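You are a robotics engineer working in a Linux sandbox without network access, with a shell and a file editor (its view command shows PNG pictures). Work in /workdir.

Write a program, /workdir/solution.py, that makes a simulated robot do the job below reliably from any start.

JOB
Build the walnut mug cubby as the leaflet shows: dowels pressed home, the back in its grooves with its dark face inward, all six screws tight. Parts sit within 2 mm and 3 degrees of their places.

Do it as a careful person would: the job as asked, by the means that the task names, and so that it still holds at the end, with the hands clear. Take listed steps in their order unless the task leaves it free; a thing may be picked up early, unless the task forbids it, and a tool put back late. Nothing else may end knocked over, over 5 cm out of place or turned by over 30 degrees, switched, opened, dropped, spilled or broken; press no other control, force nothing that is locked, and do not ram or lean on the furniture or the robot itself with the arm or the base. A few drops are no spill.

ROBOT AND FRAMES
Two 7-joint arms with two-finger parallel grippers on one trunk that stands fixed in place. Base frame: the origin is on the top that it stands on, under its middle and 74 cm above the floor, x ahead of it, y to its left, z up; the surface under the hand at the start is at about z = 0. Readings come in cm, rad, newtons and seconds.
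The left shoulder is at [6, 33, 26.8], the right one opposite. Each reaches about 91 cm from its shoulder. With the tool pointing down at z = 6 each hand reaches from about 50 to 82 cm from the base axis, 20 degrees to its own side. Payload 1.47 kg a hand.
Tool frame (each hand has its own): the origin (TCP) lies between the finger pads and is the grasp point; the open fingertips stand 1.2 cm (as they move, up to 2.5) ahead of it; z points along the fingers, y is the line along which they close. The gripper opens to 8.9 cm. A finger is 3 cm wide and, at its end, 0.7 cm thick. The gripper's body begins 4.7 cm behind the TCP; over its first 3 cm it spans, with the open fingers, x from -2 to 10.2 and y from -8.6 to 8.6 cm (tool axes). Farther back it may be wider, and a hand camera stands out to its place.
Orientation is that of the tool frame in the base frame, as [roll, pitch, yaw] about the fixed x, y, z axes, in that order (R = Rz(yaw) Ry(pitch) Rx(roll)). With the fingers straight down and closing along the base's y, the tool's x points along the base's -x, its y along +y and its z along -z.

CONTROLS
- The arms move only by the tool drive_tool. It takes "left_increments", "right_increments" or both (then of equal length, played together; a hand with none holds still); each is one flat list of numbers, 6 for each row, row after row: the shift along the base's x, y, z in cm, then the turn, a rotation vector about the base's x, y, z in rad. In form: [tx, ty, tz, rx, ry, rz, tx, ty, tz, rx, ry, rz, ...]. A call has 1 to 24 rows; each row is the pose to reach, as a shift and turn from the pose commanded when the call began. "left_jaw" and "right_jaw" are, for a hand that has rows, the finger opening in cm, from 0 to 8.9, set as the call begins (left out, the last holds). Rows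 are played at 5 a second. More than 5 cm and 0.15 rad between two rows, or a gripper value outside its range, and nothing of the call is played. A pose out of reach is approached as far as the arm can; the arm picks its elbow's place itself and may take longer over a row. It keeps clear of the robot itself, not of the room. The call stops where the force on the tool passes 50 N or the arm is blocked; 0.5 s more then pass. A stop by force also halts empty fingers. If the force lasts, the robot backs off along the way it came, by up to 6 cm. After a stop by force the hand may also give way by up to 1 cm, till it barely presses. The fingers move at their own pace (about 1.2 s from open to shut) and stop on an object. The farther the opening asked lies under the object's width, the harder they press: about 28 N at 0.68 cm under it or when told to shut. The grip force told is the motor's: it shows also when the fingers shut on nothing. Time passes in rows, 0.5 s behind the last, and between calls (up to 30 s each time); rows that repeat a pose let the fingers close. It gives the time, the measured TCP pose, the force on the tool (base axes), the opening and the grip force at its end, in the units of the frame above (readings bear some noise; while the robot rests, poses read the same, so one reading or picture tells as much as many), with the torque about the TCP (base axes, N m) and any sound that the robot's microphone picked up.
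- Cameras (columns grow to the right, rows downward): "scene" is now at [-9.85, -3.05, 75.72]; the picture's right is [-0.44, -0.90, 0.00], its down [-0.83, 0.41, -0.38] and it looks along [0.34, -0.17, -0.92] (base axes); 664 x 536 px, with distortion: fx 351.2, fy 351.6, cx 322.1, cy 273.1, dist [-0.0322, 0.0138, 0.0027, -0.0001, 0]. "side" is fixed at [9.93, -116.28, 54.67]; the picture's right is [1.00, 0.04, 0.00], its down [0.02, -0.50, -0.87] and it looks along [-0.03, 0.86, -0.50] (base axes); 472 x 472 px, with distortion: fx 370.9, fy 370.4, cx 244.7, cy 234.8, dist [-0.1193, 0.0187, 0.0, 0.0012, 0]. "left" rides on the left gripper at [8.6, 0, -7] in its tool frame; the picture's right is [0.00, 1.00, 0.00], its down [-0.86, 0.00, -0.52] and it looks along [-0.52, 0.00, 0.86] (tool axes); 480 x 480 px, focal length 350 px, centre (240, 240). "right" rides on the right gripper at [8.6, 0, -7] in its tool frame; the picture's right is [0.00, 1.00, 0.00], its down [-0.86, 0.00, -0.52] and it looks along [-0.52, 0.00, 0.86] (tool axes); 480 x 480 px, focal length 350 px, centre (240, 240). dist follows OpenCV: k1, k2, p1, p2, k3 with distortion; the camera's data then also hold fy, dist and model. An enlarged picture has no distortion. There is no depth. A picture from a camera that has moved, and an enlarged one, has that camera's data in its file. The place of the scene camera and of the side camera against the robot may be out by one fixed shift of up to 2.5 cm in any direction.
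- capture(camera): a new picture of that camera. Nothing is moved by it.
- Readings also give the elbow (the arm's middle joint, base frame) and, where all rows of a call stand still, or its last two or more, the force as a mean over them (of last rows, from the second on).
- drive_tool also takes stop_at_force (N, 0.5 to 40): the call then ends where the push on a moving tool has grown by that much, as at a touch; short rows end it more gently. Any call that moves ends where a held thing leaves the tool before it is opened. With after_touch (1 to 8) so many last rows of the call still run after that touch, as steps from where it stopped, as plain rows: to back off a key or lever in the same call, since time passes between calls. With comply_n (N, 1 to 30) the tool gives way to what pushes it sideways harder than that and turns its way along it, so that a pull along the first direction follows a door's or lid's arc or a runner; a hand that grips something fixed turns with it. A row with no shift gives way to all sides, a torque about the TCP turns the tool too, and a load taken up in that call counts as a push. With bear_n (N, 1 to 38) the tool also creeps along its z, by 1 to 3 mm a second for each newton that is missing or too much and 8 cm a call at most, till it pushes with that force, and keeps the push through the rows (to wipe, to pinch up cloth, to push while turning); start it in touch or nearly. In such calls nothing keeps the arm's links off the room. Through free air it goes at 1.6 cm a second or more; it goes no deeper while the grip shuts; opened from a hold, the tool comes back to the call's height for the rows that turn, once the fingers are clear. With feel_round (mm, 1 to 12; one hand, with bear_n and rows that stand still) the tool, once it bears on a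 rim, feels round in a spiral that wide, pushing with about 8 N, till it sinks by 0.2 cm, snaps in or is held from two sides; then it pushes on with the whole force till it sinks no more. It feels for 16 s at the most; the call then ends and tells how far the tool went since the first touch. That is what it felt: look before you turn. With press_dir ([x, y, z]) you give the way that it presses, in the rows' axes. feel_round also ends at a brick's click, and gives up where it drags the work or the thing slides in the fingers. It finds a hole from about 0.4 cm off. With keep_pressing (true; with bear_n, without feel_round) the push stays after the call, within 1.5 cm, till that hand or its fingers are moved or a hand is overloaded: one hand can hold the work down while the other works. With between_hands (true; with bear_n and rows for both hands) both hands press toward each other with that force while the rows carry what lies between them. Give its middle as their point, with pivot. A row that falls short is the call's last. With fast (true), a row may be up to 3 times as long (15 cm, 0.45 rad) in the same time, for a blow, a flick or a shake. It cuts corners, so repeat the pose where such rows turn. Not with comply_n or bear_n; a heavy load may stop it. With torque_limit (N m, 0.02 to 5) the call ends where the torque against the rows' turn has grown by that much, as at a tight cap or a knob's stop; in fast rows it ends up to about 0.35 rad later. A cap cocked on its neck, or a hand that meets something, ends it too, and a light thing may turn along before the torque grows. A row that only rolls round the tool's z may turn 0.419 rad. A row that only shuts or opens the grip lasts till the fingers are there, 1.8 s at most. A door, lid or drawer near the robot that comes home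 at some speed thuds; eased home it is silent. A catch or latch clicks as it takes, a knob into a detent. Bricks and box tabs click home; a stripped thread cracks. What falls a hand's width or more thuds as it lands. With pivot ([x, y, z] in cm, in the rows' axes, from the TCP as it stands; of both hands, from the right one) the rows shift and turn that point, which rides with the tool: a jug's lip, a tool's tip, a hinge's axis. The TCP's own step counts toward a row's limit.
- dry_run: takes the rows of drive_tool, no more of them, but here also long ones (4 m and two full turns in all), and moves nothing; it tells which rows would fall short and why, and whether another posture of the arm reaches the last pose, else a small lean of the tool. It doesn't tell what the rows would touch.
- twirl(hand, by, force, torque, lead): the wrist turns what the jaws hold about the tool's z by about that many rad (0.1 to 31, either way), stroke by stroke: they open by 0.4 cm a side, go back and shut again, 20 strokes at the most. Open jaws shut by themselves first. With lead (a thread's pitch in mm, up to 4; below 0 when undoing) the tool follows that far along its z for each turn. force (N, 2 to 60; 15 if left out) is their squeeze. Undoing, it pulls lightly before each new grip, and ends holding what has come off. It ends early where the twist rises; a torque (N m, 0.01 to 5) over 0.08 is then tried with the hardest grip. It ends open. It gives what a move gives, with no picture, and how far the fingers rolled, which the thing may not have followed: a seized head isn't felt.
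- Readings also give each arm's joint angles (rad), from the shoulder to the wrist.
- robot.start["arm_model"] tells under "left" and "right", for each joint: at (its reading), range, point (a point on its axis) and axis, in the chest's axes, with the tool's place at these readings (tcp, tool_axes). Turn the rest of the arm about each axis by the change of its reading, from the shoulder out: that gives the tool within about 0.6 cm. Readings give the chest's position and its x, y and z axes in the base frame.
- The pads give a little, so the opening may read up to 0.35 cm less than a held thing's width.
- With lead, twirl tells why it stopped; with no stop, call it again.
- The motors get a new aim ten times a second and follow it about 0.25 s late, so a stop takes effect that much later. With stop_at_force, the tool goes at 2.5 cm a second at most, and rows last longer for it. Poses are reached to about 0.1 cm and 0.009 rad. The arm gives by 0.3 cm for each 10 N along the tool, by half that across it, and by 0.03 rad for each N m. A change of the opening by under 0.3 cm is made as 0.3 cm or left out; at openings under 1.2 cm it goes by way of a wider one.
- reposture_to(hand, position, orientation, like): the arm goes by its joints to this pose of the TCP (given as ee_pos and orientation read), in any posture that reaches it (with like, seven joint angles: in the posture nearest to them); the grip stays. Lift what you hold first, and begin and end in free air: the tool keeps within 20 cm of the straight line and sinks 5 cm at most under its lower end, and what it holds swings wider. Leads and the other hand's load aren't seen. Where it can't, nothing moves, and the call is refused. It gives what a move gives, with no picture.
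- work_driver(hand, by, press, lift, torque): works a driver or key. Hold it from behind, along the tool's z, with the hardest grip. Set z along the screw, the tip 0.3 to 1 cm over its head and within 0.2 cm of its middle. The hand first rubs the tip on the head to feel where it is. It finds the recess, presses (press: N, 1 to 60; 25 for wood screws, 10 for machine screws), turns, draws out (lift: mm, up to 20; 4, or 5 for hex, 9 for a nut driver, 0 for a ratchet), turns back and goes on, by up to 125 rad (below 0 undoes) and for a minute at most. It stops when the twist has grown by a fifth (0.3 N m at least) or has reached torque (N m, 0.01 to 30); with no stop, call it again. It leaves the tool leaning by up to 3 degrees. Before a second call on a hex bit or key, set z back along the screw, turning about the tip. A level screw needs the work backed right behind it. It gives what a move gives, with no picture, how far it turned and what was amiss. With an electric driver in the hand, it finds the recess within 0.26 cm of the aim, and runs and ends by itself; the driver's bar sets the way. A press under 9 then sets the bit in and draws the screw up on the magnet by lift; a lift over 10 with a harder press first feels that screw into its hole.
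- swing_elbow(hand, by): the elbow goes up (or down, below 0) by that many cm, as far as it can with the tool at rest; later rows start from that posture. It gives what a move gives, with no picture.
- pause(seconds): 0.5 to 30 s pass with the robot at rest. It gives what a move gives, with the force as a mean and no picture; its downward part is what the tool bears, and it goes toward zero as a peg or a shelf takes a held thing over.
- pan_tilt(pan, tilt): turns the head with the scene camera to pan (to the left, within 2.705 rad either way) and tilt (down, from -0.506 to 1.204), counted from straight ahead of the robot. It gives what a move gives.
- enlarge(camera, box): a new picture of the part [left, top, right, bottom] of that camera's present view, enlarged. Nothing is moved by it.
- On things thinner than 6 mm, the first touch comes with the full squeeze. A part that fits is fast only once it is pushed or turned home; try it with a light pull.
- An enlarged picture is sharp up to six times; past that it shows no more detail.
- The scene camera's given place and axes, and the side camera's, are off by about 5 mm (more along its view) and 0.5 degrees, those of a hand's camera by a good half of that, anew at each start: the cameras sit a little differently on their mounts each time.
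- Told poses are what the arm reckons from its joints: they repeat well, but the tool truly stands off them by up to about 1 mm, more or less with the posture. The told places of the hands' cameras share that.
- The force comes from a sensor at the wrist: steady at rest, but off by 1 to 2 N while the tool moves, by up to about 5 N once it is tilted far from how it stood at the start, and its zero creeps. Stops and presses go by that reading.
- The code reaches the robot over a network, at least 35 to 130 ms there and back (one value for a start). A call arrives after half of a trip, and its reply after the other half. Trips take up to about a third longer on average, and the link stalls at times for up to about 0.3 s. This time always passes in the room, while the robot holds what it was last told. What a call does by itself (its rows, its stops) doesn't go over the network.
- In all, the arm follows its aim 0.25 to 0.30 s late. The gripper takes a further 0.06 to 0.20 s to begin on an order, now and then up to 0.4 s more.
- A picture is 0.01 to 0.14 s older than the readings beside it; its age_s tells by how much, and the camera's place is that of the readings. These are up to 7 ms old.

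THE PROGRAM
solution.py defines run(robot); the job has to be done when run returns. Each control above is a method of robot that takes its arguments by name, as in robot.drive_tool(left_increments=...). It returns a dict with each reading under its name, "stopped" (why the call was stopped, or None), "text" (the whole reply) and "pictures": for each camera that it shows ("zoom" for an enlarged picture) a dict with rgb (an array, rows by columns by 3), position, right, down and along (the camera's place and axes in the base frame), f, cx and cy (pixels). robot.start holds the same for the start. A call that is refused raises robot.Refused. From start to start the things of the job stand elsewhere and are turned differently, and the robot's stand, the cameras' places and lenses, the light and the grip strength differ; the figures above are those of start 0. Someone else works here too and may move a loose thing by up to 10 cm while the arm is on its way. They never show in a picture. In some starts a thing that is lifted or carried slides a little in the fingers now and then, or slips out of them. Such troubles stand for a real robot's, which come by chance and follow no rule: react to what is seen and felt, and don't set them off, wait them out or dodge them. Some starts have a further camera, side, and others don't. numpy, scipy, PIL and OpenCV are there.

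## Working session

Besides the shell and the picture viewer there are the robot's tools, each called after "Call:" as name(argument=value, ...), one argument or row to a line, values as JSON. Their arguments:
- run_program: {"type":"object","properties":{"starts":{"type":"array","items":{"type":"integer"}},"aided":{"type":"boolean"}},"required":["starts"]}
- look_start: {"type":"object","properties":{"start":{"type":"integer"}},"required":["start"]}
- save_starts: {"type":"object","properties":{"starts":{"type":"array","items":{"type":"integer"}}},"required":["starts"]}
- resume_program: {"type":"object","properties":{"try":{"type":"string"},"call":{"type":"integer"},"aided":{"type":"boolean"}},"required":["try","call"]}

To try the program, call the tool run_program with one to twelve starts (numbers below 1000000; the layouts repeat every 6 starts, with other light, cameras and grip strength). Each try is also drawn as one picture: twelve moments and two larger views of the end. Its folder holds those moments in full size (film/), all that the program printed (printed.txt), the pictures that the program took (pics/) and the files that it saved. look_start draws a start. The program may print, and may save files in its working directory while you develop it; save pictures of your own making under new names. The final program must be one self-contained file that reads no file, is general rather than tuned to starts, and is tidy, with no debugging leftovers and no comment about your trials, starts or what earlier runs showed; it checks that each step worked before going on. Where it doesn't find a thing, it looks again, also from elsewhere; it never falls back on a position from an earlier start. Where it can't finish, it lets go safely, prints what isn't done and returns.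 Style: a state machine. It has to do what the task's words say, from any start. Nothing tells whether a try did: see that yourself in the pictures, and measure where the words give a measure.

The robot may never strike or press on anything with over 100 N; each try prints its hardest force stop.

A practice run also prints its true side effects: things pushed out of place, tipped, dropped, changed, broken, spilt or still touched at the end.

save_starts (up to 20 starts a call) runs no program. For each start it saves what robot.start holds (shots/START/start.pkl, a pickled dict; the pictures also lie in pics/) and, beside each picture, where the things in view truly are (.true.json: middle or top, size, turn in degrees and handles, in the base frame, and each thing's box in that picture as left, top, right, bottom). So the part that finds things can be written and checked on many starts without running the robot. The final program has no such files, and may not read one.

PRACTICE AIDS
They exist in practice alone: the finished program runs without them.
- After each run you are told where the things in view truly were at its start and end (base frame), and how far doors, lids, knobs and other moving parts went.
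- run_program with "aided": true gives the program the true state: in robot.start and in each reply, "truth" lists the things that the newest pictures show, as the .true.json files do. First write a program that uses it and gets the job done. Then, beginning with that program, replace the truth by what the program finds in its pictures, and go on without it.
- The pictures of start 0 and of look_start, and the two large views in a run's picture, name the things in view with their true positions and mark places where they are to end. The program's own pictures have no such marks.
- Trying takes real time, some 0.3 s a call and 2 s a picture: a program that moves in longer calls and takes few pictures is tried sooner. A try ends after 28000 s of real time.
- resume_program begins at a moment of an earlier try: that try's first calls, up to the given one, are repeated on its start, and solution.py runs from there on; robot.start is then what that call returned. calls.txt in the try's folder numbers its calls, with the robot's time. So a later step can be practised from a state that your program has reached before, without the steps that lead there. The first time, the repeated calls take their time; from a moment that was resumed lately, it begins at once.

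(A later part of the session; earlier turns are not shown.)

```bash
cd /workdir/dev; cat b_vision.py
```

```text
# ---------------------------------------------------------------- seeing

class View:
    """A picture of a hand's camera, with the camera's pose and the tool's. Colours count from the table's."""

    def __init__(self, picture, camera_error, table_colour, opening):
        axes = nearest_rotation(np.c_[picture["right"], picture["down"], picture["along"]])
        self.picture, self.told = picture, pose(picture["position"], axes)
        self.T, self.tool = self.told @ camera_error, self.told @ inverse(MOUNT)
        self.f, self.centre = picture["f"], np.array([picture["cx"], picture["cy"]], float)
        self.rgb = cv2.GaussianBlur(np.asarray(picture["rgb"], np.float32), (0, 0), 0.8)
        self.size = np.array(self.rgb.shape[1::-1])
        colour = self.rgb / table_colour * np.mean(table_colour) + 12
        self.grey = colour.mean(2)
        self.red, self.yellow = np.moveaxis(np.log(colour[..., :2] / colour[..., 1:]), 2, 0)
        self.unwooden = 2.5 * (colour[..., 1] - colour[..., 0])
        reach = TIP - 1.3 * (opening / WIDE_OPEN) ** 2
        self.fingers = [(self.tool @ pose((0, s * (opening / 2 + 0.8), reach - 4)), (1.8, 0.95, 4.2)) for s in (-1, 1)]

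    def pixels(self, in_camera):
        return self.centre + self.f * in_camera[..., :2] / np.maximum(in_camera[..., 2:], 0.1)

    def project(self, points):
        return self.pixels(apply(inverse(self.T), points))

    def inside(self, pixels, border=3):
        return ((pixels > border) & (pixels < self.size - 1 - border)).all(-1)

    def at_height(self, pixels, z):
        rays = np.concatenate([(pixels - self.centre) / self.f, np.ones(np.shape(pixels)[:-1] + (1,))], -1)
        rays = rays @ self.T[:3, :3].T
        return self.T[:3, 3] + rays * ((z - self.T[2, 3]) / np.minimum(rays[..., 2], -1e-3))[..., None]

    def meets(self, points, boxes):
        """How far before each point, in cm, the line of sight through it first meets one of the boxes."""
        before = np.full(len(points), -np.inf)
        for T, half in boxes:
            eye = apply(inverse(T), self.T[:3, 3])
            ray = apply(inverse(T), points) - eye + 1e-9
            a, b = (np.negative(half) - eye) / ray, (np.array(half) - eye) / ray
            enter, leave = np.minimum(a, b).max(-1), np.maximum(a, b).min(-1)
            hit = (enter < leave) & (leave > 0)
            before = np.maximum(before, np.where(hit, (1 - enter) * np.linalg.norm(ray, axis=-1), -np.inf))
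        return before

    def sees(self, points, boxes=()):
        """Which points lie in the picture and are hidden neither by the fingers nor by these boxes."""
        return self.inside(self.project(points)) & (self.meets(points, [*self.fingers, *boxes]) < 0.25)


def table_colour(views):
    """The commonest colour in the middle of the table."""
    points = np.mgrid[0:60, -36:36, 0:1].reshape(3, -1).T.astype(float)
    colours = np.concatenate([view.rgb[tuple(view.project(points[view.sees(points)]).astype(int).T[::-1])]
                              for view in views])
    colours = np.log(colours + 1)
    middle = np.median(colours, 0)
    for spread in (0.3, 0.15, 0.08):
        off = colours - middle
        middle = colours[np.abs(off - 0.7 * off.mean(1, keepdims=True)).max(1) < spread].mean(0)
    return np.exp(middle)


def corners(T, half):
    return apply(T, np.mgrid[-1:2:2, -1:2:2, -1:2:2].reshape(3, -1).T * half)


def is_wood(view):
    return view.red > 0.1


def is_pale_wood(view):
    return (view.red > 0.08) & (view.yellow > 0.08) & (view.grey > 0.4 * np.percentile(view.grey, 70))


def is_yellow(view):
    return view.yellow > 0.65


def is_not_table(view):
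    return np.hypot(cv2.blur(view.red, (5, 5)), cv2.blur(view.yellow, (5, 5))) > 0.04


# For each thing: its colour, the bounds of x and y, the turns and the spacing to try, and the least score to accept.
SEARCH = {"rack": (is_wood, (10, -90), (50, 90), range(-36, 37, 12), 5.0, 0.65),
          "cubby": (is_wood, (10, -70), (50, 70), (-30, 0, 30), 4.0, 0.7),
          "driver": (is_yellow, (0, -95), (60, 95), (0,), 2.5, 0.35),
          "block": (is_wood, (0, -95), (60, 95), range(-60, 91, 30), 2.5, 0.55),
          "stand": (is_pale_wood, (-3, -95), (50, 95), range(-60, 91, 30), 2.5, 0.6),
          "leaflet": (is_not_table, (38, -60), (72, 60), (-20, 0, 20), 6.0, 0.3)}


class Silhouettes:
    """Finds where on the table a thing stands by laying its shape over the patches of its colour."""

    SHRINK = 3

    def __init__(self, views, colour, solids, hiders=()):
        self.views, self.solids = views, [np.array(solid, float) for solid in solids]
        self.middle = np.concatenate(self.solids).mean(0)
        self.masks = [cv2.resize(colour(view).astype(np.float32), tuple(view.size // self.SHRINK),
                                 interpolation=cv2.INTER_AREA) for view in views]
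        self.clear = [1 - self.draw(view, [corners(*box) for box in (*view.fingers, *hiders)]) for view in views]

    def draw(self, view, solids):
        canvas = np.zeros(view.size[::-1] // self.SHRINK, np.uint8)
        for solid in solids:
            outline = cv2.convexHull(np.clip((view.project(solid) / self.SHRINK - 0.5) * 8, -3e4, 3e4).astype(np.int32))
            cv2.fillConvexPoly(canvas, outline, 1, shift=3)
        return canvas

    def score(self, place):
        """The share of the colour inside the shape, less its share in a band around it."""
        T, sums = flat(*place), np.zeros(4)
        solids = [apply(T, solid) for solid in self.solids]
        for view, mask, clear in zip(self.views, self.masks, self.clear):
            if view.inside(view.project(apply(T, self.middle)), -0.25 * view.size[0]):
                shape = self.draw(view, solids)
                band = (cv2.dilate(shape, np.ones((7, 7))) - shape) & clear
                shape &= clear
                sums += [cv2.mean(mask, shape)[0] * shape.sum(), shape.sum(), cv2.mean(mask, band)[0] * band.sum(), band.sum()]
        return sums[0] / (sums[1] + 15) - (sums[2] + 10) / (sums[3] + 20)

    def find(self, low, high, yaws, spacing):
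        """The best pose with x and y between these bounds, and its score."""
        grid = np.mgrid[low[0]:high[0]:spacing, low[1]:high[1]:spacing, 0:1].reshape(3, -1).T
        probes = grid + (0, 0, self.middle[2])
        hits, misses = np.zeros((2, len(grid)))
        for view, mask in zip(self.views, self.masks):
            seen = view.sees(probes)
            on = sample(cv2.dilate(mask, np.ones((3, 3))), view.project(probes) / self.SHRINK) > 0.5
            hits, misses = hits + (seen & on), misses + (seen & ~on)
        places = [(x, y, yaw) for x, y, _ in grid[hits > 2 * misses] for yaw in yaws]
        if not places:
            return None, 0.0
        best = [self.climb(np.array(place), spacing / 2) for place in sorted(places, key=self.score)[-3:]]
        score, place = max(best, key=lambda found: found[0])
        return flat(*place), score

    def climb(self, place, step):
        score, size = self.score(place), np.linalg.norm(np.ptp(np.concatenate(self.solids), axis=0)[:2]) / 2
        while step > 0.15:
            tries = place + step * np.mgrid[-1:2, -1:2, -1:2].reshape(3, -1).T * (1, 1, 1 / size)
            scores = [self.score(p) for p in tries]
            if max(scores) > score:
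                score, place = max(scores), tries[int(np.argmax(scores))]
            else:
                step /= 2
        return score, place


def sample(image, pixels):
    return ndimage.map_coordinates(image, [pixels[..., 1] - 0.5, pixels[..., 0] - 0.5], order=1, mode="nearest")


RING = 16


def box_outline(T, half, eye, rounding, spacing=0.4):
    """Rows (point, direction, way out) along the rounded edges of a box that bound it as seen from the eye."""
    facing, core = apply(inverse(T), eye), np.array(half) - rounding
    rows = [np.zeros((0, 3, 3))]
    for axis in range(3):
        a, b = (axis + 1) % 3, (axis + 2) % 3
        reach = max(core[axis] - 0.18, 0)
        for sa, sb in ((1, 1), (1, -1), (-1, 1), (-1, -1)):
            first, second = sa * facing[a] > core[a], sb * facing[b] > core[b]
            if first != second:
                edge = np.zeros((max(int(2 * reach / spacing) + 1, 8 * (reach > 0)), 3, 3))
                edge[:, 0, axis], edge[:, 1, axis] = np.linspace(-reach, reach, len(edge)), 1
                edge[:, 0, a], edge[:, 0, b] = sa * core[a], sb * core[b]
                out = unit(np.cross(edge[0, 1], edge[0, 0] - facing))
                edge[:, 2] = out * np.sign(sa * out[a] + sb * out[b])
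                edge[:, 0] += rounding * edge[:, 2]
                rows.append(edge)
    rows = np.concatenate(rows) @ T[:3, :3].T
    rows[:, 0] += T[:3, 3]
    return rows


def ring_outline(centres, radius):
    """The same for level circles."""
    angles = np.linspace(0, 2 * np.pi, RING, endpoint=False)
    out = np.c_[np.cos(angles), np.sin(angles), 0 * angles]
    rows = [np.stack([c + radius * out, np.cross(Z, out), out], 1) for c in np.reshape(centres, (-1, 3))]
    return np.concatenate([np.zeros((0, 3, 3)), *rows])


class Sighting:
    """The edges of one rigid thing in one view: the outline of its boxes, or else its round spots.

    `place` gives the thing's pose from the numbers that are sought. The image is lower inside the edges."""

    def __init__(self, view, place, boxes=(), hiders=(), rings=None, image=None, camera=None, rounding=0.12):
        self.view, self.place, self.boxes, self.hiders, self.rings = view, place, boxes, hiders, rings
        self.image = image if image is not None else view.unwooden if rings is None else view.grey
        self.camera = camera or (lambda numbers: view.T)
        self.rounding = rounding

    def in_camera(self, numbers, points):
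        return apply(inverse(self.camera(numbers)) @ self.place(numbers), points)

    def visible(self, T):
        """The edge rows that are in sight; of an outline, those that have no other box right beside them."""
        view, solids = self.view, [*self.hiders, *((T @ B, half) for B, half in self.boxes)]
        if self.rings is not None:
            seen = view.sees(apply(T, self.rings[:, 0]), solids)
            return self.rings[np.repeat(seen.reshape(-1, RING).all(1), RING)]
        eye = apply(inverse(T), view.T[:3, 3])
        rows = np.concatenate([box_outline(B, half, eye, self.rounding) for B, half in self.boxes])
        free = [np.isinf(view.meets(apply(T, rows[:, 0] + (gap + 0.42 * self.rounding) * rows[:, 2]), solids))
                for gap in (0.03, 0.25)]
        return rows[view.sees(apply(T, rows[:, 0]), self.hiders) & free[0] & free[1]]

    def search(self, numbers, reach):
        """Looks for each edge point within `reach` cm across the edge."""
        view, rows = self.view, self.visible(self.place(numbers))
        reach = reach if self.rings is None else min(reach, 0.5)
        points = self.in_camera(numbers, rows[:, 0])
        pixels = view.pixels(points)
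        along, out = (view.pixels(self.in_camera(numbers, rows[:, 0] + 0.05 * rows[:, k])) - pixels for k in (1, 2))
        along /= np.linalg.norm(along, axis=1, keepdims=True) + 1e-9
        normal = along[:, ::-1] * (1, -1)
        normal *= np.sign((normal * out).sum(1))[:, None]
        scale = points[:, 2] / view.f
        span = int(np.clip(reach / np.median(scale), 2, 70)) + 2 if len(rows) else 2
        offsets = np.arange(-span, span + 1)
        grid = pixels[:, None] + offsets[:, None] * normal[:, None]
        profile = np.mean([sample(self.image, grid + s * along[:, None]) for s in (-1.5, 0, 1.5)], 0)
        rise = ndimage.gaussian_filter1d(profile, 0.8, axis=1, order=1, mode="nearest") * view.inside(grid, 1)
        peaks = (rise[:, 1:-1] >= rise[:, :-2]) & (rise[:, 1:-1] > rise[:, 2:])
        best = 1 + np.argmax(peaks * rise[:, 1:-1] * (1 - 0.4 * np.abs(offsets[1:-1]) / span), 1)
        before, top, after = (rise[np.arange(len(rows)), best + k] for k in (-1, 0, 1))
        found = (top > 2) & (top >= np.maximum(before, after)) & (top > before + after - top)
        offset = offsets[best] + 0.5 * (before - after) / np.minimum(before - 2 * top + after, -1e-9)
        if self.rings is not None and len(rows):
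            swell = np.median((offset * scale).reshape(-1, 2, RING // 2).mean(1), 1)
            offset -= np.repeat(np.clip(swell, -0.08, 0.08), RING) / scale
        self.expected, self.points = len(rows), rows[found, 0]
        self.normal, self.scale = normal[found], scale[found]
        self.target = (pixels + offset[:, None] * normal)[found]

    def misfit(self, numbers):
        """How far, in cm, each edge point that was found lies from the model; the last number is the blur's share."""
        pixels = self.view.pixels(self.in_camera(numbers, self.points))
        blur = numbers[-1] * (self.rings is None)
        return (((pixels - self.target) * self.normal).sum(1) - blur) * self.scale

    def support(self, numbers, tolerance=0.05):
        close = np.abs(self.misfit(numbers)) < np.maximum(tolerance, 0.8 * self.scale)
        return close.sum() / max(self.expected, 1)


class Fit:
    """The numbers that lay the models of some sightings best onto their pictures."""

    def __init__(self, sightings, spread, reach):
        spread = np.r_[spread, 0.3]
        numbers = np.zeros(len(spread))
        for reach in [*np.geomspace(reach, 0.15, int(np.log(reach / 0.15) / 0.5) + 2), 0.15]:
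            for sighting in sightings:
                sighting.search(numbers, reach)
            for _ in range(4):
                misfit = self.misfit(sightings, numbers)
                noise = np.maximum(reach / 5, 0.5 * np.concatenate([s.scale for s in sightings]))
                weight = 0.5 / (noise * (1 + (misfit / noise) ** 2) ** 0.7)
                J = np.stack([self.misfit(sightings, numbers + 1e-3 * d) - misfit for d in np.diag(spread)], 1) * 1e3
                J *= weight[:, None]
                information = J.T @ J + np.eye(len(spread))
                numbers = numbers - spread * np.linalg.solve(information, J.T @ (weight * misfit) + numbers / spread)
        self.sightings, self.solution, self.numbers = sightings, numbers, numbers[:-1]
        self.doubt = (np.sqrt(np.diag(np.linalg.inv(information))) * spread)[:-1]
        self.supports = [s.support(numbers) for s in sightings]
        self.support = np.average(self.supports, weights=[s.expected + 1e-9 for s in sightings])

    def share(self, tolerance):
        """The share of the edge points in sight that lie within this distance of the model."""
        for sighting in self.sightings:
            sighting.search(self.solution, 2 * tolerance)
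        close = sum(s.support(self.solution, tolerance) * s.expected for s in self.sightings)
        return close / max(sum(s.expected for s in self.sightings), 20)

    @staticmethod
    def misfit(sightings, numbers):
        return np.concatenate([s.misfit(numbers) for s in sightings])



def bar_end(view):
    """The direction from the camera, as right and down over ahead, to the green end of the driver's bar."""
    rows, columns = np.nonzero(view.red < -0.4)
    if len(rows) < 20:
        raise Trouble("the driver isn't seen in the hand")
    return (np.array([np.median(columns), np.median(rows)]) + 0.5 - view.centre) / view.f


def bit_point(view, distance):
    """The ray to the point of the driver's bit, which mirrors what lies behind it a little darker."""
    scale = view.f / distance
    across, down = np.meshgrid(*[np.arange(-int(0.55 * scale), int(0.55 * scale) + 1) / scale] * 2)
    depth = np.minimum((down + 0.045 - np.abs(across)) * 0.7, 0.27 - np.abs(across))
    inner, outer = (depth > 0) & (depth < 0.1), (depth < 0) & (depth > -0.1)
    contrast = cv2.filter2D(np.log(view.grey), -1, outer / outer.sum() - inner / inner.sum())
    rays = (np.moveaxis(np.mgrid[:view.size[1], :view.size[0]][::-1], 0, -1) + 0.5 - view.centre) / view.f
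    contrast[np.abs(rays - bar_end(view) - BAR_TO_BIT).max(-1) > 0.45 / distance] = 0
    log("bit", contrast.max(), rays.reshape(-1, 2)[np.argmax(contrast)] - bar_end(view))
    if contrast.max() < 0.02:
        raise Trouble("the driver's bit isn't seen")
    return view.T[:3, :3] @ np.r_[rays.reshape(-1, 2)[np.argmax(contrast)], 1]
```

```bash
cd /workdir/dev; sed -n 1,330p c_job.py
```

```text
# ---------------------------------------------------------------- the job

class Job:
    """What is known of the things on the table, and the steps that build the cubby."""

    def __init__(self, robot):
        self.cell = Cell(robot)
        self.main, self.far = self.cell.hands
        self.place = {}
        self.racked = list(SLOT)
        self.built, self.filled = ["bottom"], []
        self.dowels, self.screws = [], []

    # the things on the table

    def shapes(self, thing):
        """The boxes that a thing consists of, in its own frame."""
        if thing == "rack":
            return RACK_BASE + [(in_rack(part), HALF[part]) for part in self.racked]
        if thing == "cubby":
            return [(pose(PLACE[part]), HALF[part]) for part in self.built]
        return {"stand": [STAND], "block": [BLOCK], "driver": [DRIVER], "leaflet": LEAFLET_STEPS}[thing]

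    def boxes(self, *things):
        return [(self.place[thing] @ T, half) for thing in things if thing in self.place for T, half in self.shapes(thing)]

    def note(self, thing, T=None):
        """Keeps where a thing stands, for the arms to stay clear of it."""
        self.place[thing] = T = self.place[thing] if T is None else T
        extra = {"stand": [STAND_PINS], "block": [BLOCK_TOOLS]}.get(thing, [])
        self.cell.boxes[thing] = self.boxes(thing) + [(T @ B, half) for B, half in extra]

    def search(self, thing, views, near=None, within=13.0):
        """Looks for a thing's shape in the views, all over the table or near a point; tells whether it is there."""
        colour, low, high, yaws, spacing, least = SEARCH[thing]
        if near is not None:
            low, high = near[:2] - within, near[:2] + within
        solids = [LEAFLET] if thing == "leaflet" else [corners(*box) for box in self.shapes(thing)]
        hiders = self.boxes(*(other for other in ("rack", "driver") if other != thing))
        hiders += self.boxes("block") if thing == "stand" else []
        T, score = Silhouettes(views, colour, solids, hiders).find(low, high, rad(yaws), spacing)
        log("search", thing, T, score)
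        if score > least:
            self.note(thing, T)
        return score > least

    def survey(self):
        """Both hands look over the whole table from above."""
        cell = self.cell
        left, right = cell.hands
        cell.boxes["unseen"] = [(pose((45, 0, 13.5)), (30, 100, 13.5))]
        for hand in cell.hands:
            hand.jaw(WIDE_OPEN)
            hand.follow([shifted(hand.T, max(40 - hand.T[2, 3], 0) * Z)], 4.5)
        pictures = {left: [], right: []}
        for x, step in ((30, 0), (38, 14), (24, -14)):
            for hand, y in ((left, 66), (right, -2), (right, -34), (right, -66), (left, 34)):
                y = np.clip(y + step, -70, 70)
                hand.travel(viewpoint((x, y, 60), (x, y, 0), X))
                pictures[hand].append(hand.look().picture)
            for hand in cell.hands:
                hand.table_colour = table_colour([hand.view(picture) for picture in pictures[hand]])
            views = [hand.view(picture) for hand in cell.hands for picture in pictures[hand]]
            for thing in SEARCH:
                if thing not in self.place and (thing != "block" or "driver" in self.place):
                    self.search(thing, views, self.place["driver"][:3, 3] if thing == "block" else None, 8.0)
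            if len(self.place) == len(SEARCH):
                break
        else:
            raise Trouble("not found: " + ", ".join(thing for thing in SEARCH if thing not in self.place))
        del cell.boxes["unseen"]
        self.main, self.far = (left, right) if self.place["cubby"][1, 3] > 0 else (right, left)
        self.park(self.far)

    def park(self, hand):
        hand.travel(aimed(hand.base + (24, 8 * hand.side, 48), -Z, X))

    def sightings(self, thing, view, camera=None):
        """A thing's outline, and the cubby's free holes; the numbers are its shift and turn on the table."""
        T = self.place[thing]
        hiders = self.boxes(*(other for other in self.place if other not in (thing, "leaflet"))) + self.loads()
        holes = SCREW_HOLES if "top" in self.built else [hole for part in HOLES for hole in HOLES[part]]
        holes = [hole for hole in holes if hole not in self.filled and thing == "cubby"]
        return [Sighting(view, lambda n: T @ flat(*n[:3]), self.shapes(thing), hiders, rings, camera=camera)
                for rings in [None] + [ring_outline(holes, HOLE_RADIUS)] * bool(holes)]

    def loads(self):
        return [(hand.T @ hand.held[0], hand.held[1]) for hand in self.cell.hands if hand.held]

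    def track(self, thing, view, reach=1.0):
        """Makes a thing's place exact; tells whether it stands about where it stood."""
        fit = Fit(self.sightings(thing, view), (0.5, 0.5, 0.03), reach)
        share = fit.share(0.25 if thing == "rack" else 0.1)
        log("track", thing, fit.numbers * (1, 1, 57.3), "share", share, fit.supports, "doubt", fit.doubt)
        if share < 0.6 or fit.doubt[:2].max() > 0.12:
            return False
        self.note(thing, self.place[thing] @ flat(*fit.numbers))
        return True

    def find(self, thing):
        """Looks for a thing from high above, from several places if need be."""
        hand, middle = self.main, self.place[thing][:3, 3]
        for offset in ((0, 0), (8, 8), (8, -8)):
            eye = np.r_[np.array([max(middle[0], 26), middle[1]]) + offset, 52]
            hand.travel(viewpoint(eye, middle, X))
            view = hand.look()
            if self.track(thing, view) or (self.search(thing, [view], middle) and self.track(thing, view)):
                return view
        raise Trouble(f"the {thing} is not to be seen")

    def approach(self, hand, thing, options, above):
        """Takes the hand over the best of some poses in a thing's frame, looks, and gives that pose's index."""
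        for _ in range(4):
            targets = [self.place[thing] @ option for option in options]
            best = hand.choose([[shifted(T, above * Z), T] for T in targets])
            hand.travel(shifted(targets[best], above * Z), targets[best])
            if not self.track(thing, hand.look()):
                self.find(thing)
            elif np.linalg.norm((self.place[thing] @ options[best] - targets[best])[:3, 3]) < 1.2:
                return best
        raise Trouble(f"the {thing} doesn't keep its place")

    # the bottom

    def building_site(self):
        """Where both arms can work on the cubby and nothing stands in its way."""
        side, others = self.main.side, self.boxes("rack", "block", "stand", "leaflet")
        rim = np.array([(x, y, 1) for x in np.linspace(-7.5, 7.5, 5) for y in np.linspace(-17, 17, 9)])

        def cost(T):
            gap = min(box_distance(apply(T, rim), B, half).min() for B, half in others)
            return np.hypot(T[0, 3] - 28.5, (T[1, 3] - 24 * side) / 1.5) + 2 * max(3.8 - gap, 0)

        return min((flat(x, y * side, rad(4) * side) for x in np.arange(25, 30, 0.5) for y in range(19, 30)), key=cost)

    def square_up(self):
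        """Slides the bottom to the building site under the shut fingertips."""
        hand, site = self.main, self.building_site()
        for _ in range(12):
            self.find("cubby")
            T = self.place["cubby"]
            spots = np.array([(0, 0, THICK), (0, 11, THICK), (0, -11, THICK)])
            misses = np.linalg.norm(apply(site, spots) - apply(T, spots), axis=1)
            if misses.max() < 1.1:
                return
            spot = spots[0] if misses[0] > 2.0 else spots[np.argmax(misses)]
            start, goal = apply(T, spot), apply(site, spot)
            lean = 0.35 * unit((hand.base - start) * (1, 1, 0))
            press = aimed(start + 0.6 * Z, lean - Z, -lean) @ pose((0, 0, -TIP))
            hand.travel(shifted(press, 4 * Z), press, shifted(press, goal - start))
            hand.jaw(0)
            hand.line(shifted(press, Z))
            if not hand.touch(shifted(press, -0.9 * Z), 4):
                hand.line(shifted(press, 5 * Z))
                continue
            hand.drive([hand.aim] * 4 + between(hand.aim, shifted(hand.aim, goal - start), 0.6, 0.1)[:20],
                       bear_n=14, press_dir=floats(-Z))
            hand.line(shifted(hand.T, 6 * Z))
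            hand.jaw(WIDE_OPEN)
        raise Trouble("the bottom doesn't come to lie where it can be worked on")

    def calibrate(self):
        """Finds how the main hand's camera sits on its mount, from looks at the bottom from several sides."""
        hand, T = self.main, self.place["cubby"]
        views = []
        for eye, up in (((0, 0, 36), X), ((13, 0, 30), X), ((3, 17, 30), Y), ((3, -17, 30), -Y)):
            hand.travel(viewpoint(apply(T, eye), apply(T, (0, 0, THICK)), up))
            views.append(hand.look())

        def camera(k):
            return lambda n: shifted(views[k].told @ moved(np.eye(4), n[3:9]), n[9 + 3 * k:12 + 3 * k])

        sightings = [sighting for k, view in enumerate(views) for sighting in self.sightings("cubby", view, camera(k))]
        fit = Fit(sightings, (1, 1, 0.05, *[0.3] * 3, *[0.006] * 3, *[0.04] * 3 * len(views)), 1.0)
        log("calibration", fit.numbers, fit.supports, fit.doubt)
        if fit.support < 0.5:
            raise Trouble("the looks at the bottom don't agree")
        hand.camera_error = moved(np.eye(4), fit.numbers[3:9])
        self.note("cubby", T @ flat(*fit.numbers[:3]))

    # the dowels

    def sort_pins(self):
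        """Tells the screws in the stand from the dowels by their colour."""
        view = self.find("stand")
        heads = apply(self.place["stand"], [(*pin, SCREW_HEAD) for pin in PINS])
        view = self.main.look(heads)
        redness = sample(view.red, view.project(heads))
        order = np.argsort(redness)
        log("pins", redness)
        if redness[order[6]] - redness[order[5]] < 0.04:
            raise Trouble("the screws can't be told from the dowels")
        self.screws, self.dowels = [PINS[k] for k in order[:6]], [PINS[k] for k in order[6:]]

    def outward(self, thing, point, count):
        """Headings in a thing's frame, those first that point away from the main arm's base."""
        away = np.array(point[:2]) - apply(inverse(self.place[thing]), self.main.base)[:2]
        return sorted(np.arange(count) * 2 * np.pi / count, key=lambda h: -away @ (np.cos(h), np.sin(h)))

    def fetch_dowel(self):
        hand = self.main
        pin = min(self.dowels, key=lambda pin: np.linalg.norm(apply(self.place["stand"], (*pin, 0)) - hand.base))
        grips = [flat(*pin, heading, DOWEL_TOP) @ DOWEL_GRIP for heading in self.outward("stand", pin, 4)]
        hand.jaw(2.0)
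        grip = grips[self.approach(hand, "stand", grips, 7)]
        grip = self.place["stand"] @ grip
        hand.line(shifted(grip, 1.6 * Z))
        hand.touch(grip, 5)
        say(hand, "at dowel")
        if hand.T[2, 3] > grip[2, 3] + 0.35:
            hand.line(shifted(grip, 5 * Z))
            raise Trouble("the fingers don't get down beside the dowel")
        hand.jaw(0)
        self.dowel_top = inverse(hand.T) @ grip @ inverse(DOWEL_GRIP)
        hand.line(shifted(hand.aim, 5 * Z), 1.0)
        say(hand, "lifted")
        if not 0.5 < hand.opening < 1.0:
            raise Trouble("the dowel didn't come along")
        self.dowels.remove(pin)

    def set_dowel(self, hole):
        hand, grip = self.main, inverse(self.dowel_top)
        rims = [flat(*hole[:2], heading, THICK + DOWEL) @ grip for heading in self.outward("cubby", hole, 12)]
        rim = rims[self.approach(hand, "cubby", rims, 4)]
        rim = self.place["cubby"] @ rim
        hand.line(shifted(rim, 0.5 * Z))
        hand.touch(shifted(rim, -0.9 * Z), 4, 0.15)
        say(hand, "touch"); log("sunk", rim[:3, 3] - hand.T[:3, 3])
        if hand.T[2, 3] > rim[2, 3] - 0.3:
            hand.bear(10, -Z, feel_round=4)
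            say(hand, "felt"); log("sunk", rim[:3, 3] - hand.T[:3, 3])
        if hand.T[2, 3] > rim[2, 3] - 0.3:
            raise Trouble("the dowel doesn't find its hole")
        hand.touch(shifted(hand.aim, -1.0 * Z), 11, 0.1)
        say(hand, "pushed"); log("sunk", rim[:3, 3] - hand.T[:3, 3])
        self.dowel_at = hand.T @ self.dowel_top
        hand.jaw(2.0)
        hand.line(shifted(hand.aim, 2.5 * Z))
        self.filled.append(hole)

    def press_home(self, spot, R, force, sway=None):
        """Presses down on a spot with the shut fingertips, rocking along `sway`; tells whether it went home."""
        hand, home = self.main, pose(spot, R) @ pose((0, 0, -TIP))
        hand.line(shifted(home, 2.6 * Z))
        hand.jaw(0)
        rest, stalls = hand.force, 0
        hand.touch(shifted(home, -0.3 * Z), 3, 0.3)
        for _ in range(20):
            before, push = hand.T[2, 3], hand.force - rest
            goal = shifted(hand.aim, np.r_[0.035 * push[:2], -np.clip(0.03 * (force + 2 - push[2]), -0.3, 0.6)])
            rows, firm = between(hand.aim, goal, 0.25, 0.1), push[2] > 0.8 * force
            if firm and sway is not None:
                rows += [shifted(goal, np.sin(k * np.pi / 4) * sway) for k in range(1, 17)] + [goal]
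            stopped = hand.drive(rows)
            height = hand.T[2, 3] - home[2, 3]
            log("   press", hand.force - rest, "height", height, stopped)
            stalls += firm and hand.T[2, 3] > before - 0.04
            if stopped or height < -0.6 or stalls > (height > 0.05) * 2:
                break
        hand.line(shifted(home, 3.5 * Z), 1.0)
        return abs(height + 0.2) < 0.32

    def press_dowel(self, hole):
        if not self.press_home((*self.dowel_at[:2, 3], DOWEL_HOME), self.main.aim[:3, :3], 34):
            raise Trouble("the dowel isn't home")

    # boards in the hands

    def locate_in_rack(self, part, view):
        """The pose of one board in the rack, where it has some play."""
        T = self.place["rack"] @ pose((0, SLOT[part], 2))
        inside = inverse(pose((0, SLOT[part], 2))) @ in_rack(part)
        others = [(self.place["rack"] @ B, half) for B, half in RACK_BASE + [(in_rack(p), HALF[p]) for p in self.racked if p != part]]
        sighting = Sighting(view, lambda n: T @ moved(np.eye(4), n[:6]) @ inside, [(np.eye(4), HALF[part])], others + self.boxes("cubby"))
        fit = Fit([sighting], (0.5, 0.15, 0.05, 0.015, 0.002, 0.015), 1.0)
        log("in rack", part, fit.numbers, fit.support, fit.share(0.1), fit.doubt)
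        return sighting.place(fit.numbers)

    def fetch_board(self, part):
        hand = self.main
        self.find("rack")
        hand.jaw(2 * min(HALF[part]) + 1.6)
        grip = RACK_GRIP[part]
        self.approach(hand, "rack", [in_rack(part) @ grip], 12)
        grip = self.locate_in_rack(part, hand.look()) @ grip
        hand.line(shifted(grip, 5 * Z))
        hand.touch(grip, 6)
        say(hand, "at board")
        hand.jaw(0)
        short = apply(inverse(hand.T), grip[:3, 3]) * (1, 0, 1)
        log("short", short)
        hand.carry(pose(short) @ inverse(RACK_GRIP[part]), HALF[part])
        self.racked.remove(part)
        self.note("rack")
        hand.line(shifted(hand.aim, 5 * Z), 1.0)
        say(hand, "lifted")
        hand.line(shifted(hand.aim, 18 * Z), 2.0)

    def measure_held(self, holder, views):
        """Finds how the board lies in a hand; tells whether the views show it there."""
        T, half = holder.held
        hiders, tool = self.boxes(*(thing for thing in self.place if thing != "leaflet")), holder.tool_in(views[0])
        sightings = [Sighting(view, lambda n: tool @ moved(np.eye(4), n[:6]) @ T, [(np.eye(4), half)], hiders) for view in views]
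        fit = Fit(sightings, (0.4, 0.15, 0.4, 0.015, 0.08, 0.008), 2.0)
        share = fit.share(0.08)
        log("held", holder.name, fit.numbers, "share", share, fit.support, "doubt", fit.doubt)
        if share > 0.6:
            holder.carry(moved(np.eye(4), fit.numbers) @ T, half)
        return share > 0.6

    def meeting(self, x, y, heading):
        """A board's pose in the air between the arms, lying flat with its z toward the main arm's side."""
        side = self.main.side
        along, across = (np.array([np.cos(a), side * np.sin(a), 0]) for a in (rad(heading), rad(heading + 90)))
        return pose((x, y * side, 42), np.c_[across, np.cross(along, across), along])

    def hand_over(self, giver, meetings, grip):
        taker, back = giver.other, pose((0, 0, -8))
        holds = [T @ inverse(giver.held[0]) for T in meetings]
        hold = holds[giver.choose([[T, T @ back] for T in holds])]
        giver.travel(hold, hold @ back)
        board, half = giver.T @ giver.held[0], giver.held[1]
        taker.jaw(4.5)
        taker.travel(shifted(board @ grip @ back, 7 * Z), board @ grip @ back, board @ grip)
        views = [taker.look()]
        self.measure_held(giver, views)
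        taker.line(giver.T @ giver.held[0] @ grip @ back)
        self.measure_held(giver, views + [taker.look()])
```

```bash
cd /workdir/dev; sed -n 331,640p c_job.py
```

```text
        board = giver.T @ giver.held[0]
        taker.line(board @ grip @ pose((0, 0, -5)))
        taker.touch(board @ grip, 6)
        taker.jaw(0)
        say(taker, "took"); say(giver, "giver")
        giver.jaw(4.5)
        taker.carry(inverse(taker.T) @ board, half)
        giver.carry()
        giver.line(giver.aim @ back)

    def aim_upright(self, part):
        """Holds a side or the divider beside its place, where the camera sees both; gives the tool's pose at home."""
        hand, seat = self.main, pose(PLACE[part])
        aside = shifted(seat, (2.2, 4.0 * (np.sign(seat[1, 3]) or hand.side), 0))
        self.approach(hand, "cubby", [aside @ inverse(hand.held[0])], 3.5)
        foot = apply(hand.T @ hand.held[0], np.array(HALF[part]) * (1, 0, -1))
        if not self.measure_held(hand, [hand.look(), hand.look(foot, 4)]):
            raise Trouble(f"the {part} isn't seen in the hand")
        return self.place["cubby"] @ seat @ inverse(hand.held[0])

    def set_upright(self, part):
        """Sets a side or the divider on its dowels, and lets go only once it is stuck on them."""
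        hand, home = self.main, self.aim_upright(part)
        axes = self.place["cubby"][:3, :2]
        for offset in ((0, 0), (0.12, 0), (-0.12, 0), (0, 0.12), (0, -0.12)):
            T = shifted(home, axes @ offset)
            hand.line(shifted(T, 3.0 * Z))
            hand.line(shifted(T, 2.3 * Z))
            hand.touch(T, 9, 0.12)
            log("first touch", offset, hand.T[:3, 3] - home[:3, 3])
            if hand.T[2, 3] - home[2, 3] < 1.72:
                break
        else:
            hand.line(shifted(home, 4 * Z))
            raise Trouble(f"the {part} doesn't go onto its dowels")
        hand.touch(shifted(hand.aim, -1.6 * Z), 18, 0.15)
        log("second touch", hand.T[:3, 3] - home[:3, 3])
        hand.jaw(4)
        hand.carry()
        hand.line(shifted(hand.aim, 4 * Z))
        self.built.append(part)
        self.note("cubby")

    def press_upright(self, part):
        T = self.place["cubby"]
        spot = apply(T, (0, PLACE[part][1], UPPER))
        if not self.press_home(spot, aimed(spot, -Z, T[:3, 0])[:3, :3], 36, 0.6 * T[:3, 0]):
            raise Trouble(f"the {part} isn't home")

    # the back

    def watch(self, hand, target, eyes):
        """Takes a hand's camera to one of some eyes, with their upward sides; y counts toward the main arm's side."""
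        T = self.place["cubby"] @ np.diag((1, self.main.side, 1, 1))
        options = [viewpoint(apply(T, eye), apply(T, target), T[:3, :3] @ up) for eye, up in eyes]
        hand.travel(options[hand.choose([[option] for option in options])])

    def measure_over(self, holder, spread, reach, cubby_spread=(0.2, 0.2, 0.006)):
        """The other hand's camera sees how a board lies in the holder's fingers; gives its pose in the cubby's frame."""
        T, tool, (B, half), view = self.place["cubby"], holder.T, holder.held, holder.other.look()
        gripper = [(tool @ pose((0, 0, -3)), (1.7, 2.3, 5.7)), (tool @ pose((0, 0, -12)), (6, 6, 8))]
        mount = np.repeat((0.3, 0.006), 3) * (1 if holder is self.main else 0.1)

        def camera(n):
            return view.T @ moved(np.eye(4), n[9:15])

        board = Sighting(view, lambda n: tool @ moved(np.eye(4), n[:6]) @ B, [(np.eye(4), half)],
                         self.boxes("cubby", "rack", "block", "stand") + gripper, camera=camera)
        cubby = Sighting(view, lambda n: T @ flat(*n[6:9]), self.shapes("cubby"), self.boxes("rack", "block", "stand") + self.loads() + gripper,
                         camera=camera)
        fit = Fit([board, cubby], (*spread, *cubby_spread, *mount), reach)
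        relative = inverse(cubby.place(fit.numbers)) @ board.place(fit.numbers)
        log("over", fit.numbers[:9], fit.supports, cubby.expected, relative, fit.doubt[:9])
        if fit.supports[0] < 0.5 or (fit.supports[1] < 0.5 and cubby.expected > 20 and cubby_spread[0] > 0.01):
            raise Trouble("the board isn't seen over the cubby")
        holder.carry(moved(np.eye(4), fit.numbers[:6]) @ B, half)
        self.note("cubby", cubby.place(fit.numbers))
        return relative

    def measure_back(self, reach=0.8):
        """How deep the back's left and right corner lie in their grooves."""
        _, y, z = HALF["back"]
        return UPPER - apply(self.measure_over(self.main, (0.5, 0.03, 1, 0.003, 0.08, 0.003), reach), [(0, y, -z), (0, -y, -z)])[:, 2]

    def back_at(self, lead, x, y, z, tilt):
        """The tool's pose with the back's leading corner this far from its groove's mouth, and the other one higher."""
        corner = pose((PLACE["back"][0] + x, lead * (HALF["back"][1] + y), UPPER + z), turn(-lead * tilt * X))
        return self.place["cubby"] @ corner @ pose((0, -lead * HALF["back"][1], HALF["back"][2])) @ inverse(self.main.held[0])

    def start_back(self):
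        """Works the back's lower corners into the grooves, one after the other."""
        hand, sway = self.main, 0.33 * self.place["cubby"][:3, 0]
        hand.travel(self.back_at(1, 0, 0, 3, 0), self.back_at(1, 0, 0, -14, 0))
        self.watch(self.far, (6.5, 0, 22), [((-14, -8, 44), -X), ((-12, -8, 40), -X)])
        for k, x in enumerate((0, 0, 0, 0.1, -0.1, 0.1, -0.1, 0, 0.2, -0.2)):
            lead = (1, -1)[k // 2 % 2]
            self.measure_back(3.0)
            hand.line(self.back_at(lead, x, -0.25, 1.0, 0.03))
            self.measure_back()
            hand.line(self.back_at(lead, x, -0.25, 0.3, 0.03))
            hand.wiggle(self.back_at(lead, x, -0.25, -0.6, 0.035), sway)
            if self.measure_back()[(1 - lead) // 2] > 0.3:
                hand.follow([self.back_at(lead, x, 0.25, -0.6, 0.03)], 0.15)
                for z, tilt in ((-0.75, 0.024), (-0.85, 0.016), (-1.0, 0.009)):
                    hand.wiggle(self.back_at(lead, x, 0.25, z, tilt), sway)
                if self.measure_back(1.5).min() > 0.25:
                    return
            hand.line(shifted(hand.aim, 2.5 * Z), 0.5)
        raise Trouble("the back doesn't find its grooves")

    def lower_back(self):
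        """Leads the back down its grooves as far as the fingers clear the divider, and lets it slide home."""
        hand = self.main
        self.park(self.far)
        low = self.back_at(1, 0, 0, -14, 0)
        low = shifted(low, (UPPER + TIP + 0.2 - low[2, 3]) * Z)
        for goal in (self.back_at(1, 0, 0, -3, 0), self.back_at(1, 0, 0, -8, 0), low):
            hand.touch(goal, 12)
            say(hand, "lowering")
        if hand.T[2, 3] > low[2, 3] + 3:
            raise Trouble("the back sticks in its grooves")
        hand.jaw(1.2)
        say(hand, "let go")
        hand.carry()
        hand.line(shifted(hand.aim, 5 * Z))
        self.built.append("back")
        self.note("cubby")

    def height_at(self, point, force, start=1.0):
        """How far above a point of the cubby the shut fingertips meet something, pushing with this force."""
        hand, T = self.main, self.place["cubby"]
        home = aimed(apply(T, point), -Z, T[:3, 0]) @ pose((0, 0, -TIP))
        hand.jaw(0)
        hand.travel(shifted(home, (start + 3) * Z), home)
        hand.line(shifted(home, start * Z))
        hand.touch(shifted(home, -0.8 * Z), force, 0.2)
        height = hand.T[2, 3] - home[2, 3]
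        say(hand, "height %.2f" % height)
        hand.line(shifted(home, (start + 3) * Z))
        return height

    # the top

    def pass_top(self):
        side = self.main.side
        grip = aimed((-7.1, -9.3 * side, 0), (np.cos(rad(55)), side * np.sin(rad(55)), 0), -X)
        self.hand_over(self.main, [flat(38, 0, rad(55) * side, 44), flat(36, 8 * side, rad(60) * side, 44)], grip)

    def top_at(self, x, y, z):
        return self.place["cubby"] @ pose(np.add(PLACE["top"], (x, y, z))) @ inverse(self.far.held[0])

    def measure_top(self):
        """How far the held top is off its place; the cubby is taken as known, as the top hides it."""
        return difference(pose(PLACE["top"]), self.measure_over(self.far, TOP_SPREAD, 0.5, (1e-4,) * 3))

    def way_out(self, T):
        """The far hand's way from the top's front edge into free air."""
        return [shifted(T @ pose((0, 0, -6.5)), by) for by in ((0, 0, 0), (0, 0, 7), (3, -5 * self.main.side, 11))]

    def lay_top(self):
        """Lays the top on the back's edge and slides it on until its groove drops over that."""
        hand, side = self.far, self.main.side
        self.park(self.main)
        for posture in WRIST_TURN:
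            hand.take_posture(posture); say(hand, 'via')
        hand.travel(self.top_at(-2.5, -3 * side, 4), self.top_at(0, 0, 2), self.top_at(0, 0, 0), *self.way_out(self.top_at(0, 0, 0)))
        self.watch(self.main, (0, -1, UPPER), [((4, 2, 55), X), ((4, 4, 55), Y)])
        self.measure_over(hand, TOP_SPREAD, 3.0)
        for z in (2.0, 1.0):
            hand.line(self.top_at(-0.45, 0, z))
            self.measure_top()
        keep(self, 'tophover')
        axes = self.place["cubby"][:3, :3]
        hand.touch(self.top_at(-0.45, 0, 0.05), 9, 0.15); say(hand, 'down')
        off = self.measure_top()
        for goal, twist in ((0.2, 0), (-0.35, 0), (0.3, 0.004), (-0.4, -0.004), (0.45, 0), (-0.5, 0.008), (0.5, -0.008), (-0.5, 0)):
            T = turned(hand.aim, (twist - off[5]) * Z, apply(self.place["cubby"], PLACE["top"]))
            hand.touch(shifted(T, axes @ (goal - off[0], -off[1], 0)), 11, 0.1); say(hand, 'slid')
            off = self.measure_top()
            if off[2] < 0.3 and abs(off[4]) < 0.011:
                break
        else:
            raise Trouble("the top's groove doesn't go over the back")
        for _ in range(4):
            if abs(off[1]) < 0.05:
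                break
            hand.drive([shifted(hand.aim, axes @ (0, -off[1], 0))] * 3); say(hand, 'across')
            off = self.measure_top()
        hand.jaw(3.2); say(hand, 'open')
        hand.carry()
        self.built.append("top")
        self.note("cubby")
        for T, pace in zip(self.way_out(hand.aim), (0.8, 3, 3)):
            hand.line(T, pace); say(hand, 'out')
        self.main.look()
        self.park(hand)

    # the screws

    def find_driver(self):
        """Finds the middle and the turn of the driver's square upper end, from straight above."""
        hand = self.main
        for _ in range(4):
            T = self.place["driver"]
            hand.travel(viewpoint(T[:3, 3] + 50 * Z, T[:3, 3], X))
            view = hand.look(apply(T, (0, 0, DRIVER_TOP)), 6)
            patches = cv2.findContours(is_yellow(view).astype(np.uint8), cv2.RETR_EXTERNAL, cv2.CHAIN_APPROX_NONE)[0]
            outline = max(patches, key=cv2.contourArea, default=np.zeros((1, 1, 2)))[:, 0] + 0.5
            middle, size, angle = cv2.minAreaRect(view.at_height(outline, DRIVER_TOP - 0.5)[:, :2].astype(np.float32))
            log("driver", middle, size, angle)
            if np.abs(np.subtract(size, 4.2)).max() < 0.35:
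                self.note("driver", flat(*middle, yaw_of(T) + wrap(4 * (rad(angle) - yaw_of(T))) / 4))
                return
            if not self.search("driver", [hand.look()], T[:3, 3]):
                break
        raise Trouble("the driver is not to be seen")

    def fetch_driver(self):
        hand = self.main
        self.find("block")
        hand.jaw(6.5)
        self.find_driver()
        grip = self.place["driver"] @ DRIVER_GRIP
        hand.travel(shifted(grip, 8 * Z), grip, shifted(grip, 12 * Z))
        hand.touch(grip, 6); say(hand, "at driver")
        hand.jaw(0); say(hand, "shut")
        self.holster = inverse(self.place["block"]) @ self.place.pop("driver")
        del self.cell.boxes["driver"]
        self.tip = np.array([0, 0, hand.T[2, 3] - DRIVER_TIP])
        hand.line(shifted(hand.aim, 11.5 * Z), 1.0); say(hand, "lifted")
        self.gauge_bit()
        self.carry_driver()

    def carry_driver(self, screw=0.0):
        hand = self.main
        hand.carry(pose((0, 0, self.tip[2] - 16.5)), (2.1, 2.1, 5.5))
        bit = [(*self.tip[:2], self.tip[2] - back, radius) for back, radius in ((9, 2.5), (6, 1), (4, 1), (2, 1), (0.5 - screw, 0.5))]
        hand.load = np.r_[hand.load, bit]

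    def gauge_bit(self):
        """Finds the bit's point in the hand, of which only its distance along the tool is known."""
        hand = self.main
        view = hand.look(apply(hand.T, self.tip), 3)
        eye = apply(inverse(view.tool), view.T[:3, 3])
        ray = view.tool[:3, :3].T @ bit_point(view, np.linalg.norm(self.tip - eye))
        self.tip, self.bar = eye + ray * (self.tip[2] - eye[2]) / ray[2], bar_end(view)
        log("tip", self.tip, self.bar * 25)

    def bit_poses(self, thing, point, count):
        """The tool's poses in a thing's frame with the bit on a point, the handiest first."""
        return [flat(*point[:2], heading, point[2]) @ aimed((0, 0, 0), -Z, X) @ pose(-self.tip)
                for heading in self.outward(thing, point, count)]

    def work_driver(self, **options):
        hand = self.main
        reply = self.cell.call("work_driver", hand=hand.name, **options)
        hand.aim = hand.T
        say(hand, "worked"); log(reply["text"].split("head pan")[-1][20:].replace("\n", " | ")); log("bit at", apply(hand.T, self.tip))
        return reply

    def fetch_screw(self):
        hand, pin = self.main, self.screws[0]
        options = self.bit_poses("stand", (*pin, SCREW_HEAD), 4)
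        T = options[self.approach(hand, "stand", options, 3)]
        T, head = self.place["stand"] @ T, apply(self.place["stand"], (*pin, SCREW_HEAD))
        view = hand.look([head, apply(hand.T, self.tip)], 3)
        log("bar", (bar_end(view) - self.bar) * 25)
        fit = Fit([Sighting(view, lambda n: pose((*n[:2], 0)), rings=ring_outline(head, HEAD_RADIUS), image=-view.grey)], (0.2, 0.2), 0.5)
        log("head", head, fit.numbers, fit.support, fit.doubt)
        T = shifted(T, (*fit.numbers, 0))
        hand.line(shifted(T, 0.5 * Z))
        log("bit at", apply(hand.T, self.tip))
        self.work_driver(by=1.0, press=6, lift=20)
        hand.look(apply(hand.T, self.tip), 3)
        hand.line(shifted(T, 7 * Z), 1.0)
        view = hand.look(apply(hand.T, self.tip), 3)
        log("bar", (bar_end(view) - self.bar) * 25)
        self.screws.remove(pin)
        self.carry_driver(SCREW)

    def drive_screw(self, hole):
        hand = self.main
        options = self.bit_poses("cubby", np.add(hole, (0, 0, SCREW - 0.25)), 8)
        T = options[self.approach(hand, "cubby", options, 4)]
        T = self.place["cubby"] @ T
        hand.line(shifted(T, 0.5 * Z))
        view = hand.look(apply(hand.T, self.tip), 3)
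        log("bar", (bar_end(view) - self.bar) * 25, "bit at", apply(hand.T, self.tip))
        self.work_driver(by=60.0, press=25, lift=15)
        hand.line(shifted(T, 2 * Z), 1.0)
        view = hand.look([apply(hand.T, self.tip), apply(self.place["cubby"], hole)], 3)
        log("bar", (bar_end(view) - self.bar) * 25)
        self.filled.append(hole)
        self.carry_driver()
```

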